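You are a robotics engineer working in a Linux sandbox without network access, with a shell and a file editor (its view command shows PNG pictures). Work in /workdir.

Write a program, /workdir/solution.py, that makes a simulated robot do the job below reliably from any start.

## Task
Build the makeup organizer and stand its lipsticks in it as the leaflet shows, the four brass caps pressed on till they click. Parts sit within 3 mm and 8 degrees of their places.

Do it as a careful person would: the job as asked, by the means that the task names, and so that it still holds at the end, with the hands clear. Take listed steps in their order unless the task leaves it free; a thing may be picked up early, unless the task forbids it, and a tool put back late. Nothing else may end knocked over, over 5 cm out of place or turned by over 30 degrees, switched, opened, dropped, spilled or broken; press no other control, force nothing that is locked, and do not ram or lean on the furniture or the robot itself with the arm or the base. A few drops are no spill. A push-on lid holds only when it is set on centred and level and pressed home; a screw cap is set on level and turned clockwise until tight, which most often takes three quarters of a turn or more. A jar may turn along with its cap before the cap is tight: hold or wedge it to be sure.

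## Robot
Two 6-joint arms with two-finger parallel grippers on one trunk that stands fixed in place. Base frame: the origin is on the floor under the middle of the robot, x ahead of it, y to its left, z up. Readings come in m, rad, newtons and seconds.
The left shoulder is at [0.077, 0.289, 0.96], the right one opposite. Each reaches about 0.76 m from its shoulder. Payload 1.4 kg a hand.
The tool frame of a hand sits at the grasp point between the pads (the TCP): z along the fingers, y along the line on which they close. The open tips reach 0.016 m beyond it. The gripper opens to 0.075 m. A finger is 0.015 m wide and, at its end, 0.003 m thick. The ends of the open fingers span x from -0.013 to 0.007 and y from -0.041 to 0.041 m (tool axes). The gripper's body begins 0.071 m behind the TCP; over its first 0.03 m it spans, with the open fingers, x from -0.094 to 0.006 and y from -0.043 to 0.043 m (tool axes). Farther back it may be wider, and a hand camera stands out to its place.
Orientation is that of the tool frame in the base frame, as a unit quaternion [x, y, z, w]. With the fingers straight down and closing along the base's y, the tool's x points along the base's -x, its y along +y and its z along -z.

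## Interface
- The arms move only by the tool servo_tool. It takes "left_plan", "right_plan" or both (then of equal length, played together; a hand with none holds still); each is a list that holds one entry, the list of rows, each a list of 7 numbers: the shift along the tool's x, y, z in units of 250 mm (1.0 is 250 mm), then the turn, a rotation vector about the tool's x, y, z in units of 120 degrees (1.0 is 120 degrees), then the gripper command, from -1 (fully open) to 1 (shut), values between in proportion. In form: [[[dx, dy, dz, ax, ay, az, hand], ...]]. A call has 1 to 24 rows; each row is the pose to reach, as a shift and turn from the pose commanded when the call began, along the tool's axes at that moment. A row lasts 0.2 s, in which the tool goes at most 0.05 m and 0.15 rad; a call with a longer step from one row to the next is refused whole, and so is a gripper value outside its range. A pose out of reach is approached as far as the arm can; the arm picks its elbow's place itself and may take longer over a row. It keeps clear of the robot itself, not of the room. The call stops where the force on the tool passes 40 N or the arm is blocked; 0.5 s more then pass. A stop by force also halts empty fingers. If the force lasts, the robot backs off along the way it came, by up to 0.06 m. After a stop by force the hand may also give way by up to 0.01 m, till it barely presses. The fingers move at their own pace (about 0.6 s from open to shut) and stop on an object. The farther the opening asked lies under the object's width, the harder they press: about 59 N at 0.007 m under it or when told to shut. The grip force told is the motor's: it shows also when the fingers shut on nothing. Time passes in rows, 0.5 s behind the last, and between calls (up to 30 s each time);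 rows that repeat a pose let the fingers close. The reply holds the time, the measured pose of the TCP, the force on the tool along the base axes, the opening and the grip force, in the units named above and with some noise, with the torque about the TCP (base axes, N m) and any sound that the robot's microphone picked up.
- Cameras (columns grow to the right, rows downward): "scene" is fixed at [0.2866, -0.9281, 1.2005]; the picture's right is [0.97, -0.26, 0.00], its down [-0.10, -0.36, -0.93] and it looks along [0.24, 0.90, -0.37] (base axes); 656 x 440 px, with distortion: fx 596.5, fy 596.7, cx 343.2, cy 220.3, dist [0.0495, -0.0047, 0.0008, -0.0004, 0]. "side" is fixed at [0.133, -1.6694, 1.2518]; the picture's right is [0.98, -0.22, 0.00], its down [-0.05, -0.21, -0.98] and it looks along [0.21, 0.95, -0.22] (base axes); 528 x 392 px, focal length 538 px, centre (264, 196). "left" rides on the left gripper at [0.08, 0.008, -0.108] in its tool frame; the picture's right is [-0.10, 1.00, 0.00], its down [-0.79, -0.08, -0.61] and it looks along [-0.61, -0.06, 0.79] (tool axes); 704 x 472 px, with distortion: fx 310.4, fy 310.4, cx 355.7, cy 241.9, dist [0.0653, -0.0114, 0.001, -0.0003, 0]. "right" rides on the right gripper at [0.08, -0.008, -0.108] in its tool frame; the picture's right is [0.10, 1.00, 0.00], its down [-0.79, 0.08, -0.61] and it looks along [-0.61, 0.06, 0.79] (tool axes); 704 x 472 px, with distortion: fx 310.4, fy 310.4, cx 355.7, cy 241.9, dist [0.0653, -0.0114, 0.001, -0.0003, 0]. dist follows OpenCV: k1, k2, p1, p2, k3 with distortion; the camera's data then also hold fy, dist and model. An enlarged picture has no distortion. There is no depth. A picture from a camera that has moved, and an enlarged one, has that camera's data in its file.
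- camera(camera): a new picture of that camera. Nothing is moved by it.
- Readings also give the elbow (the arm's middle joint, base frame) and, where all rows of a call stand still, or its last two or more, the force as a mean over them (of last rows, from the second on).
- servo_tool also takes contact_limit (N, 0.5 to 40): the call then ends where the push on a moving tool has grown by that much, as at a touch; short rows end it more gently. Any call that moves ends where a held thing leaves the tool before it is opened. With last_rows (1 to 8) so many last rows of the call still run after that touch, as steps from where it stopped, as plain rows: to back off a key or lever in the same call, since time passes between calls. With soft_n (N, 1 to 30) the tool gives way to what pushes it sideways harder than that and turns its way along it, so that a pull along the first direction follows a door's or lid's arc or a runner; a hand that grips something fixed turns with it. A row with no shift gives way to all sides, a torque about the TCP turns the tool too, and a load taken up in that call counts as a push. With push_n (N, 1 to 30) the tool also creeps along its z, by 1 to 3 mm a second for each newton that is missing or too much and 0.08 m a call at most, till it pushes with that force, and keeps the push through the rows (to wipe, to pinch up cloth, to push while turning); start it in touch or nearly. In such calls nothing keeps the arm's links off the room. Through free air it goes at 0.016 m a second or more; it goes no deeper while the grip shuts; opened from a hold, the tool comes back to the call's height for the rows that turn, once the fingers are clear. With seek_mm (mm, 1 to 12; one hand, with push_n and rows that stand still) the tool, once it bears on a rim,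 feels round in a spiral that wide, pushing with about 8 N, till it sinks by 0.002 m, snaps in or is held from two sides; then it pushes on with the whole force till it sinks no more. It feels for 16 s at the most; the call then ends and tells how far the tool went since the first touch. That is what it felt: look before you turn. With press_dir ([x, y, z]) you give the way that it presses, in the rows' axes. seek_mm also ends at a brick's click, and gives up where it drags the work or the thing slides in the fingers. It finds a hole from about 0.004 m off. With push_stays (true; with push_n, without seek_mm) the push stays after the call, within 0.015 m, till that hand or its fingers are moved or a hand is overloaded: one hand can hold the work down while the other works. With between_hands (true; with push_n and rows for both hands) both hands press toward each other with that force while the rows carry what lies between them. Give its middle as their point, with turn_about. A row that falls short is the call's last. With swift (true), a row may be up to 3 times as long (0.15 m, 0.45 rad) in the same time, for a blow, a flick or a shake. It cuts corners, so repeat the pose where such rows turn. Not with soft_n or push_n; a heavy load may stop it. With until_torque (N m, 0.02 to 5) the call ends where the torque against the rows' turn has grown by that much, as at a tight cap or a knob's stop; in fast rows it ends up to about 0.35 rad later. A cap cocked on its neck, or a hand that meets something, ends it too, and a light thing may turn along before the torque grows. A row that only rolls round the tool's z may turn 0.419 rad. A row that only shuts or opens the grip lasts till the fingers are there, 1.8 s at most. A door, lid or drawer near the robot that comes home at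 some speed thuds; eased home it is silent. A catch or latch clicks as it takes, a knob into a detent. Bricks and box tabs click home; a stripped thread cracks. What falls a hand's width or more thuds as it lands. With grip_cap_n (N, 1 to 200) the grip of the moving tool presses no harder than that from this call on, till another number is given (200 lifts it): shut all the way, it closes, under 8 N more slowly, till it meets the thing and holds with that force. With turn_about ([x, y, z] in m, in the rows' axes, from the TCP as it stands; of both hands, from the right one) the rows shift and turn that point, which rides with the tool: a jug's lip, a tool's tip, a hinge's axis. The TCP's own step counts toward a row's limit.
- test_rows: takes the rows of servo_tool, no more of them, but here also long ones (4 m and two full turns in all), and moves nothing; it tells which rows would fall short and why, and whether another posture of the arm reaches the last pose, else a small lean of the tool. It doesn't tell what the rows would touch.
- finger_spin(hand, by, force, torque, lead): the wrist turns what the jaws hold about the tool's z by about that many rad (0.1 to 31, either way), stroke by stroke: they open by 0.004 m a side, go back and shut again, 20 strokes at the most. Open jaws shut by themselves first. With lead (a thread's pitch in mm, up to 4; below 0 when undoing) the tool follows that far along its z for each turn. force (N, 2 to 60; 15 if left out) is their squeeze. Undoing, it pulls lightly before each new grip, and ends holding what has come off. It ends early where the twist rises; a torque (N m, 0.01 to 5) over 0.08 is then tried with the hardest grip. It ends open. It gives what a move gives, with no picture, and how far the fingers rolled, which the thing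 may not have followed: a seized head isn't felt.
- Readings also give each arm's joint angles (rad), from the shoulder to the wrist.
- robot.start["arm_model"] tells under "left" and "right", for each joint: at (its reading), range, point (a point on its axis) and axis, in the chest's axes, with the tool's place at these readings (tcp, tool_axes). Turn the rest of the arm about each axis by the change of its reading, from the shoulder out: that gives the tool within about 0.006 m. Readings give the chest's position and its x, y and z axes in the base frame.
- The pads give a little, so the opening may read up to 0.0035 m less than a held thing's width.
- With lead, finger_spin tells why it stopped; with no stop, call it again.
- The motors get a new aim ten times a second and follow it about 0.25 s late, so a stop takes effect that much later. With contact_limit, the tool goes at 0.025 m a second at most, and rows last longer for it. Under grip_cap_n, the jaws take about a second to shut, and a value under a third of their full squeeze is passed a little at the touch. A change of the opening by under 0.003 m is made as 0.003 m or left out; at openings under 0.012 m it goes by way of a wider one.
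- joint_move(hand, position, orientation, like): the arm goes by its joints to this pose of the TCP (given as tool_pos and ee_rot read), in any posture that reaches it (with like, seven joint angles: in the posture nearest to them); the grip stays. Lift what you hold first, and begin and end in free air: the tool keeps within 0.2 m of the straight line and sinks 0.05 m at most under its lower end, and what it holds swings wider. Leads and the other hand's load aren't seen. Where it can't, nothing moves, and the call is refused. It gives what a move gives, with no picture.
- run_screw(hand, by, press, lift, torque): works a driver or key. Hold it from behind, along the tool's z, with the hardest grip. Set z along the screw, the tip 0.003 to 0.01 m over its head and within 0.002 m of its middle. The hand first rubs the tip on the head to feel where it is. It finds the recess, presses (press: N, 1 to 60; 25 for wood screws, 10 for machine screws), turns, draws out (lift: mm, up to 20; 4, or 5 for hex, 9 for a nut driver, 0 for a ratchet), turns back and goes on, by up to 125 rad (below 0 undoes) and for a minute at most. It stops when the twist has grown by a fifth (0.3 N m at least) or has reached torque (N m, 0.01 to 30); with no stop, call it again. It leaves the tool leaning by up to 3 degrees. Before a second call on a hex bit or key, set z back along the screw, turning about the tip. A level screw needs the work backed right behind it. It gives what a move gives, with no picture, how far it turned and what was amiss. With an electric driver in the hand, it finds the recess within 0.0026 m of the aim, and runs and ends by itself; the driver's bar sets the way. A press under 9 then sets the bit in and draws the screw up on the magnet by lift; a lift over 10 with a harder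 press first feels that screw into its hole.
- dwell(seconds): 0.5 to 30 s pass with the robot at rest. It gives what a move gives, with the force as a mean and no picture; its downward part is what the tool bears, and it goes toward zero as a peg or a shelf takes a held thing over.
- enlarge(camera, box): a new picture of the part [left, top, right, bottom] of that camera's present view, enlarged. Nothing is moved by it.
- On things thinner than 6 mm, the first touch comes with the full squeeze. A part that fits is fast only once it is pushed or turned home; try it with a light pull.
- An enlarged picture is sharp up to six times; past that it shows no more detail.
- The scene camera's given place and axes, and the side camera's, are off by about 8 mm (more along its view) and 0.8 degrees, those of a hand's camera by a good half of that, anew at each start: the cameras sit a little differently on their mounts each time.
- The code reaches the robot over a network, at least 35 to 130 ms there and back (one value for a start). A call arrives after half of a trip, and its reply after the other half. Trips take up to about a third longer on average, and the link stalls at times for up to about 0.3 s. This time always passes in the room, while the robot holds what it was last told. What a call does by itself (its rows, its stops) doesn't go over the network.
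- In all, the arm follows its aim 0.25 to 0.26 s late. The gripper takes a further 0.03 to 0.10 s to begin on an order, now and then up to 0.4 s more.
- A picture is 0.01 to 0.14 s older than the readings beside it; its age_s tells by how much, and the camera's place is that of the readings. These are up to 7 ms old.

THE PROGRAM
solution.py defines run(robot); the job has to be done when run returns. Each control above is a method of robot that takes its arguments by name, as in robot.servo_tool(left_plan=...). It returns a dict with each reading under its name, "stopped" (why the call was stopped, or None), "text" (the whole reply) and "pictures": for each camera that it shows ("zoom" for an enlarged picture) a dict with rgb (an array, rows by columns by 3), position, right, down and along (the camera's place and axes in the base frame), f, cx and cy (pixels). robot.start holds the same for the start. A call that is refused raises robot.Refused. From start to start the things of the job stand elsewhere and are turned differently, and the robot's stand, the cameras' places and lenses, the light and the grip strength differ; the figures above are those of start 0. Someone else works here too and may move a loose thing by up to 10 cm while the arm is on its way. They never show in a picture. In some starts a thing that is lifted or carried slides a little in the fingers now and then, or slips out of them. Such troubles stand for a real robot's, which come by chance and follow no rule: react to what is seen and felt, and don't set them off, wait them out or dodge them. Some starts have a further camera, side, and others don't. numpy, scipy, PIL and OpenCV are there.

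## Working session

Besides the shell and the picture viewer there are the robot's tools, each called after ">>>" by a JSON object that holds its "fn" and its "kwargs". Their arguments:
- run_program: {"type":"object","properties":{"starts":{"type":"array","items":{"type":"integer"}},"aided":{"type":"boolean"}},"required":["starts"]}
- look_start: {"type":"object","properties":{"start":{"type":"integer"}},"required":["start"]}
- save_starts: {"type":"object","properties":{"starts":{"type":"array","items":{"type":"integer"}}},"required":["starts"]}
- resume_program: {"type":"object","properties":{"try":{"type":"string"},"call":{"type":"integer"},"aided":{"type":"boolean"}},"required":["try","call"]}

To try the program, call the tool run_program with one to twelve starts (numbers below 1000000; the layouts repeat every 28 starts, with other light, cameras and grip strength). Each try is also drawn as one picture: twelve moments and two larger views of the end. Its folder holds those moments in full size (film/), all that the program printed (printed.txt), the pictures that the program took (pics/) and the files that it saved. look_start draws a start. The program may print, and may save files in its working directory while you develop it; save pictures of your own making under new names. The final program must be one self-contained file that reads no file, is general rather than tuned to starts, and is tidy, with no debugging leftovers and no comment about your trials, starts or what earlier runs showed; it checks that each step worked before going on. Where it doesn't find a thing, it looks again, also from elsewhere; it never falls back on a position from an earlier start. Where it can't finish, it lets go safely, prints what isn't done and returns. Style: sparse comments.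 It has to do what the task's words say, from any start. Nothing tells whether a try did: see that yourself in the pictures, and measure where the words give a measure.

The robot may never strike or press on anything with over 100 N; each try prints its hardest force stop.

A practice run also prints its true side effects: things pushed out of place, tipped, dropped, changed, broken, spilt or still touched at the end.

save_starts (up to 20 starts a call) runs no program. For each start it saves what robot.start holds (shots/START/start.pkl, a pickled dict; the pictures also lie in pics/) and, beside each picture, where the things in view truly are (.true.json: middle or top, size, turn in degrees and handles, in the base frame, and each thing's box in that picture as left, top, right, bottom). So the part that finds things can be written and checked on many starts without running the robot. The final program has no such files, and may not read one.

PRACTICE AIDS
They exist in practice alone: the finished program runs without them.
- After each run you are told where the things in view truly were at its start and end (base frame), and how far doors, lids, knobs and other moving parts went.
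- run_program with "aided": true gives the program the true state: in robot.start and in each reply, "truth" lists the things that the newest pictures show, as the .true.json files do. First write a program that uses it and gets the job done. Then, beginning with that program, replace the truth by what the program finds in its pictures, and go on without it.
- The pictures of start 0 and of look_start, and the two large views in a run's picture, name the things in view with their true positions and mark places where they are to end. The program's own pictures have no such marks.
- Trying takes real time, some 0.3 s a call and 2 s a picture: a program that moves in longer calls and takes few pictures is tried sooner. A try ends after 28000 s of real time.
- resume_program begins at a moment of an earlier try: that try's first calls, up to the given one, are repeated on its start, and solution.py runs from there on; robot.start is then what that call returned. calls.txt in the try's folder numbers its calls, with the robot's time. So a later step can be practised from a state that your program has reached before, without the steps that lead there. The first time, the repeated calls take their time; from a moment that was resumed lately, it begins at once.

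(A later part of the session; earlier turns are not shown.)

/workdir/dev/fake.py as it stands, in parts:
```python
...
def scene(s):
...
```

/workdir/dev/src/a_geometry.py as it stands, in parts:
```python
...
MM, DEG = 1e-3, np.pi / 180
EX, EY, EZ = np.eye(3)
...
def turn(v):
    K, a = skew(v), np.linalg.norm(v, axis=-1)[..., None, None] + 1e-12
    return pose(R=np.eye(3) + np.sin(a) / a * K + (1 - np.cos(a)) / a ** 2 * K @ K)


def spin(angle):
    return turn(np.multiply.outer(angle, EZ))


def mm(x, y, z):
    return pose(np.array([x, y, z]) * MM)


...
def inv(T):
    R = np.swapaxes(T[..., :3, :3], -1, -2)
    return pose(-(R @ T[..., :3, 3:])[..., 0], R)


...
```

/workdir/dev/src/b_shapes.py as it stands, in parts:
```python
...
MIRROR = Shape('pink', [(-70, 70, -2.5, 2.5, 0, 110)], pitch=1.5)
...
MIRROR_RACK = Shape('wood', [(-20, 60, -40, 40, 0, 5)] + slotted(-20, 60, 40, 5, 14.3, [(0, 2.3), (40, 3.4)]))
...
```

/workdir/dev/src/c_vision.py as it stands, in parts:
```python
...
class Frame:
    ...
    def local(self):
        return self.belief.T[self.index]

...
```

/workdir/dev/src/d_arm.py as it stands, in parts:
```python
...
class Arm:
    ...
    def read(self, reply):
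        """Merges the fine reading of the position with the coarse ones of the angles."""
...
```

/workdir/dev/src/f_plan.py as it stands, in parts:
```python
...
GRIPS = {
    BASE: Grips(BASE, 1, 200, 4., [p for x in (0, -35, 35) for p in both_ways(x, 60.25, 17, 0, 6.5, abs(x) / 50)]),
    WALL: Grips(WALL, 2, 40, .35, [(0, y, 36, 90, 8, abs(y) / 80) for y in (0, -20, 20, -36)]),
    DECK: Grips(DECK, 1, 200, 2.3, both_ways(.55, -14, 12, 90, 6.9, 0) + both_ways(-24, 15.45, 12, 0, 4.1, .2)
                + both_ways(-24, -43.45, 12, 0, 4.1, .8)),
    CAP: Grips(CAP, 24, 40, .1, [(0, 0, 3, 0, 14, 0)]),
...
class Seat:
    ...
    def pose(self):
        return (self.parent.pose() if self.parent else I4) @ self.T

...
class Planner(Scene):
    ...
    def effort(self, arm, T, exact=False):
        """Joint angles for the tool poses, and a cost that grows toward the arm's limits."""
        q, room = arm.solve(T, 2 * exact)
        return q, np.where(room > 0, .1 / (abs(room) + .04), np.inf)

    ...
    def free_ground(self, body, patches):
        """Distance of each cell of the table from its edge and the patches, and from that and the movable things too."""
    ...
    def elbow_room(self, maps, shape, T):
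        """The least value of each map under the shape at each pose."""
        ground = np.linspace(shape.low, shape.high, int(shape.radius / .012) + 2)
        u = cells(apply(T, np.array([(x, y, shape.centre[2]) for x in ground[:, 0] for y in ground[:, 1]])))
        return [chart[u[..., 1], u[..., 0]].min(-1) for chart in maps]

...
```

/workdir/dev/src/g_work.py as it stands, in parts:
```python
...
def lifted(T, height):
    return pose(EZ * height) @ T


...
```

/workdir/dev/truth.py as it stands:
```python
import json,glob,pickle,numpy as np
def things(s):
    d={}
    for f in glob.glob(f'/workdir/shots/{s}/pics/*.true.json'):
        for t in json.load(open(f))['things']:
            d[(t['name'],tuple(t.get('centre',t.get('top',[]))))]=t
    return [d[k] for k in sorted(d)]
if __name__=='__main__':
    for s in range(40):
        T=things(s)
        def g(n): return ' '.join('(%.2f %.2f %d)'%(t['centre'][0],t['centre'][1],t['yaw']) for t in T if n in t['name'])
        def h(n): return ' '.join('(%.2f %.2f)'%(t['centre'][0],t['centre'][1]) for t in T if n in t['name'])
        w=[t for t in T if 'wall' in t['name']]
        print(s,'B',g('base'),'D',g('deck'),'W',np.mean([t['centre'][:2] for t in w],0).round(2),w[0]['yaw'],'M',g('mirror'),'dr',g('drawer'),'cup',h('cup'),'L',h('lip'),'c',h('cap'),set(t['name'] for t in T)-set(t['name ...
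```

```bash
cd /workdir; cat > /tmp/a.py <<'E'
exec(open('/workdir/dev/fake.py').read())
def lean(a): return turn(EX*a*DEG)
for s in range(28):
    S=scene(s); rack=S.racks[1]; B=rack.pose(); R=S.arms[1]
    for b in S.walls+[S.base,S.deck]+S.lipsticks+S.caps+[S.cup]: b.known=False
    maps=S.free_ground(rack,[])
    dx,dy,th=np.reshape(np.meshgrid(np.arange(0,.2,.01),np.arange(-.04,.05,.02),np.arange(-90,91,5)),(3,-1))
    T=pose(np.c_[-dx,dy,0*dx])@B@mm(25,0,0)@spin(th*DEG)@mm(-25,0,0)
    ok=(S.elbow_room(maps,MIRROR_RACK,T)[0]>.004)&(S.elbow_room(maps,MIRROR,T@S.mirror.local)[0]>.0)
    def c(b,l,T=T,arms=S.arms):
        g=GRIPS[b.shape]; P=(T@b.local@lean(l))[:,None,None]@g.T
        return np.min([(np.maximum(S.effort(a,P)[1],S.effort(a,lifted(P,.04))[1])+g.cost[:,None]/2).min((1,2)) for a in arms],0)
    d=np.hypot(dx,dy); out=[]
    for b in (S.mirror,S.long):
      for l in (0,9):
        k=c(b,l); good=(k<1.6)&ok
        m=good&(abs(th)<=25); o='%3.0f'%(d[m].min()*1000) if m.any() else '  -'
        m=good&(d<.046); o+=' /%3.0f'%(abs(th[m]).min()) if m.any() else ' /  -'
        out.append(o)
    # first pinch
    res=[]
    for l in (0,9):
      f=None
      for pull in np.arange(0,.15,.01):
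        g=GRIPS[MIRROR]; best=9
        for t in (-30,30):
            p=pose(g.T[:,0,:3,3]*[1,1,0]); P=B@pose([-pull,0,0])@S.mirror.local@p@spin(t*DEG)@inv(p)@lean(l)@g.T[:,0]
            best=min(best,min((np.maximum(S.effort(a,P)[1],S.effort(a,lifted(P,.04))[1])).min() for a in S.arms))
        if best<1.6: f=pull; break
      res.append(f and round(f*1000))
    print('%2d'%s,'mirror (pull at 25deg / turn at 45mm) upright',out[0],' lean',out[1],'| long',out[2],' lean',out[3],'| pull before pinch',res,'room %.0f'%(1000*dx[ok&(th==0)&(abs(dy)<.001)&(dx<.2)].max()))
E
python /tmp/a.py
```

```text
 0 mirror (pull at 25deg / turn at 45mm) upright  10 / 20  lean   0 / 10 | long   0 / 10  lean   0 /  0 | pull before pinch [np.float64(0.0), np.float64(0.0)] room 100
 1 mirror (pull at 25deg / turn at 45mm) upright   0 / 10  lean   0 /  0 | long   0 /  0  lean   0 /  0 | pull before pinch [np.float64(0.0), np.float64(0.0)] room 40
 2 mirror (pull at 25deg / turn at 45mm) upright   0 /  0  lean   0 /  0 | long   0 /  0  lean   0 /  0 | pull before pinch [np.float64(0.0), np.float64(0.0)] room 40
 3 mirror (pull at 25deg / turn at 45mm) upright   0 / 15  lean   0 /  5 | long   0 /  5  lean   0 /  0 | pull before pinch [np.float64(0.0), np.float64(0.0)] room 40
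 4 mirror (pull at 25deg / turn at 45mm) upright  36 / 25  lean   0 / 15 | long   0 / 15  lean   0 /  0 | pull before pinch [np.float64(0.0), np.float64(0.0)] room 100
 5 mirror (pull at 25deg / turn at 45mm) upright   0 / 15  lean   0 /  5 | long   0 /  5  lean   0 /  0 | pull before pinch [np.float64(0.0), np.float64(0.0)] room 80
 6 mirror (pull at 25deg / turn at 45mm) upright  89 / 40  lean  54 / 30 | long  45 / 25  lean  28 / 20 | pull before pinch [60, 30] room 110
 7 mirror (pull at 25deg / turn at 45mm) upright   0 /  5  lean   0 /  0 | long   0 /  0  lean   0 /  0 | pull before pinch [np.float64(0.0), np.float64(0.0)] room 50
 8 mirror (pull at 25deg / turn at 45mm) upright   0 / 15  lean   0 /  0 | long   0 /  0  lean   0 /  0 | pull before pinch [np.float64(0.0), np.float64(0.0)] room 40
 9 mirror (pull at 25deg / turn at 45mm) upright   - / 30  lean   0 / 20 | long   0 / 20  lean   0 /  0 | pull before pinch [np.float64(0.0), np.float64(0.0)] room 30
10 mirror (pull at 25deg / turn at 45mm) upright   0 /  5  lean   0 /  0 | long   0 /  0  lean   0 /  0 | pull before pinch [np.float64(0.0), np.float64(0.0)] room 70
11 mirror (pull at 25deg / turn at 45mm) upright   0 /  0  lean   0 /  0 | long   0 /  0  lean   0 /  0 | pull before pinch [np.float64(0.0), np.float64(0.0)] room 30
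12 mirror (pull at 25deg / turn at 45mm) upright   0 /  0  lean   0 /  0 | long   0 /  0  lean   0 /  0 | pull before pinch [np.float64(0.0), np.float64(0.0)] room 30
13 mirror (pull at 25deg / turn at 45mm) upright  10 / 20  lean   0 /  5 | long   0 /  5  lean   0 /  0 | pull before pinch [np.float64(0.0), np.float64(0.0)] room 110
14 mirror (pull at 25deg / turn at 45mm) upright   0 /  0  lean   0 /  0 | long   0 /  0  lean   0 /  0 | pull before pinch [np.float64(0.0), np.float64(0.0)] room 40
15 mirror (pull at 25deg / turn at 45mm) upright   0 / 10  lean   0 /  0 | long   0 /  0  lean   0 /  0 | pull before pinch [np.float64(0.0), np.float64(0.0)] room 70
16 mirror (pull at 25deg / turn at 45mm) upright   0 /  0  lean   0 /  0 | long   0 /  0  lean   0 /  0 | pull before pinch [np.float64(0.0), np.float64(0.0)] room 40
17 mirror (pull at 25deg / turn at 45mm) upright   0 / 10  lean   0 /  0 | long   0 /  0  lean   0 /  0 | pull before pinch [np.float64(0.0), np.float64(0.0)] room 90
18 mirror (pull at 25deg / turn at 45mm) upright   0 /  5  lean   0 /  0 | long   0 /  0  lean   0 /  0 | pull before pinch [np.float64(0.0), np.float64(0.0)] room 30
19 mirror (pull at 25deg / turn at 45mm) upright   0 / 15  lean   0 /  5 | long   0 /  5  lean   0 /  0 | pull before pinch [np.float64(0.0), np.float64(0.0)] room 40
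20 mirror (pull at 25deg / turn at 45mm) upright 122 / 50  lean  89 / 40 | long  80 / 35  lean  50 / 30 | pull before pinch [90, 60] room 140
21 mirror (pull at 25deg / turn at 45mm) upright  28 / 20  lean   0 / 15 | long   0 / 10  lean   0 /  5 | pull before pinch [np.float64(0.0), np.float64(0.0)] room 130
22 mirror (pull at 25deg / turn at 45mm) upright  20 / 20  lean   0 / 10 | long   0 / 10  lean   0 /  0 | pull before pinch [np.float64(0.0), np.float64(0.0)] room 60
23 mirror (pull at 25deg / turn at 45mm) upright  36 / 25  lean   0 / 15 | long   0 / 10  lean   0 /  0 | pull before pinch [np.float64(0.0), np.float64(0.0)] room 80
24 mirror (pull at 25deg / turn at 45mm) upright  36 / 25  lean  10 / 15 | long   0 / 10  lean   0 /  5 | pull before pinch [10, np.float64(0.0)] room 100
25 mirror (pull at 25deg / turn at 45mm) upright  40 / 25  lean  10 / 15 | long   0 / 15  lean   0 /  5 | pull before pinch [20, np.float64(0.0)] room 90
26 mirror (pull at 25deg / turn at 45mm) upright   0 /  5  lean   0 /  0 | long   0 /  0  lean   0 /  0 | pull before pinch [np.float64(0.0), np.float64(0.0)] room 40
27 mirror (pull at 25deg / turn at 45mm) upright   0 /  0  lean   0 /  0 | long   0 /  0  lean   0 /  0 | pull before pinch [np.float64(0.0), np.float64(0.0)] room 40
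```

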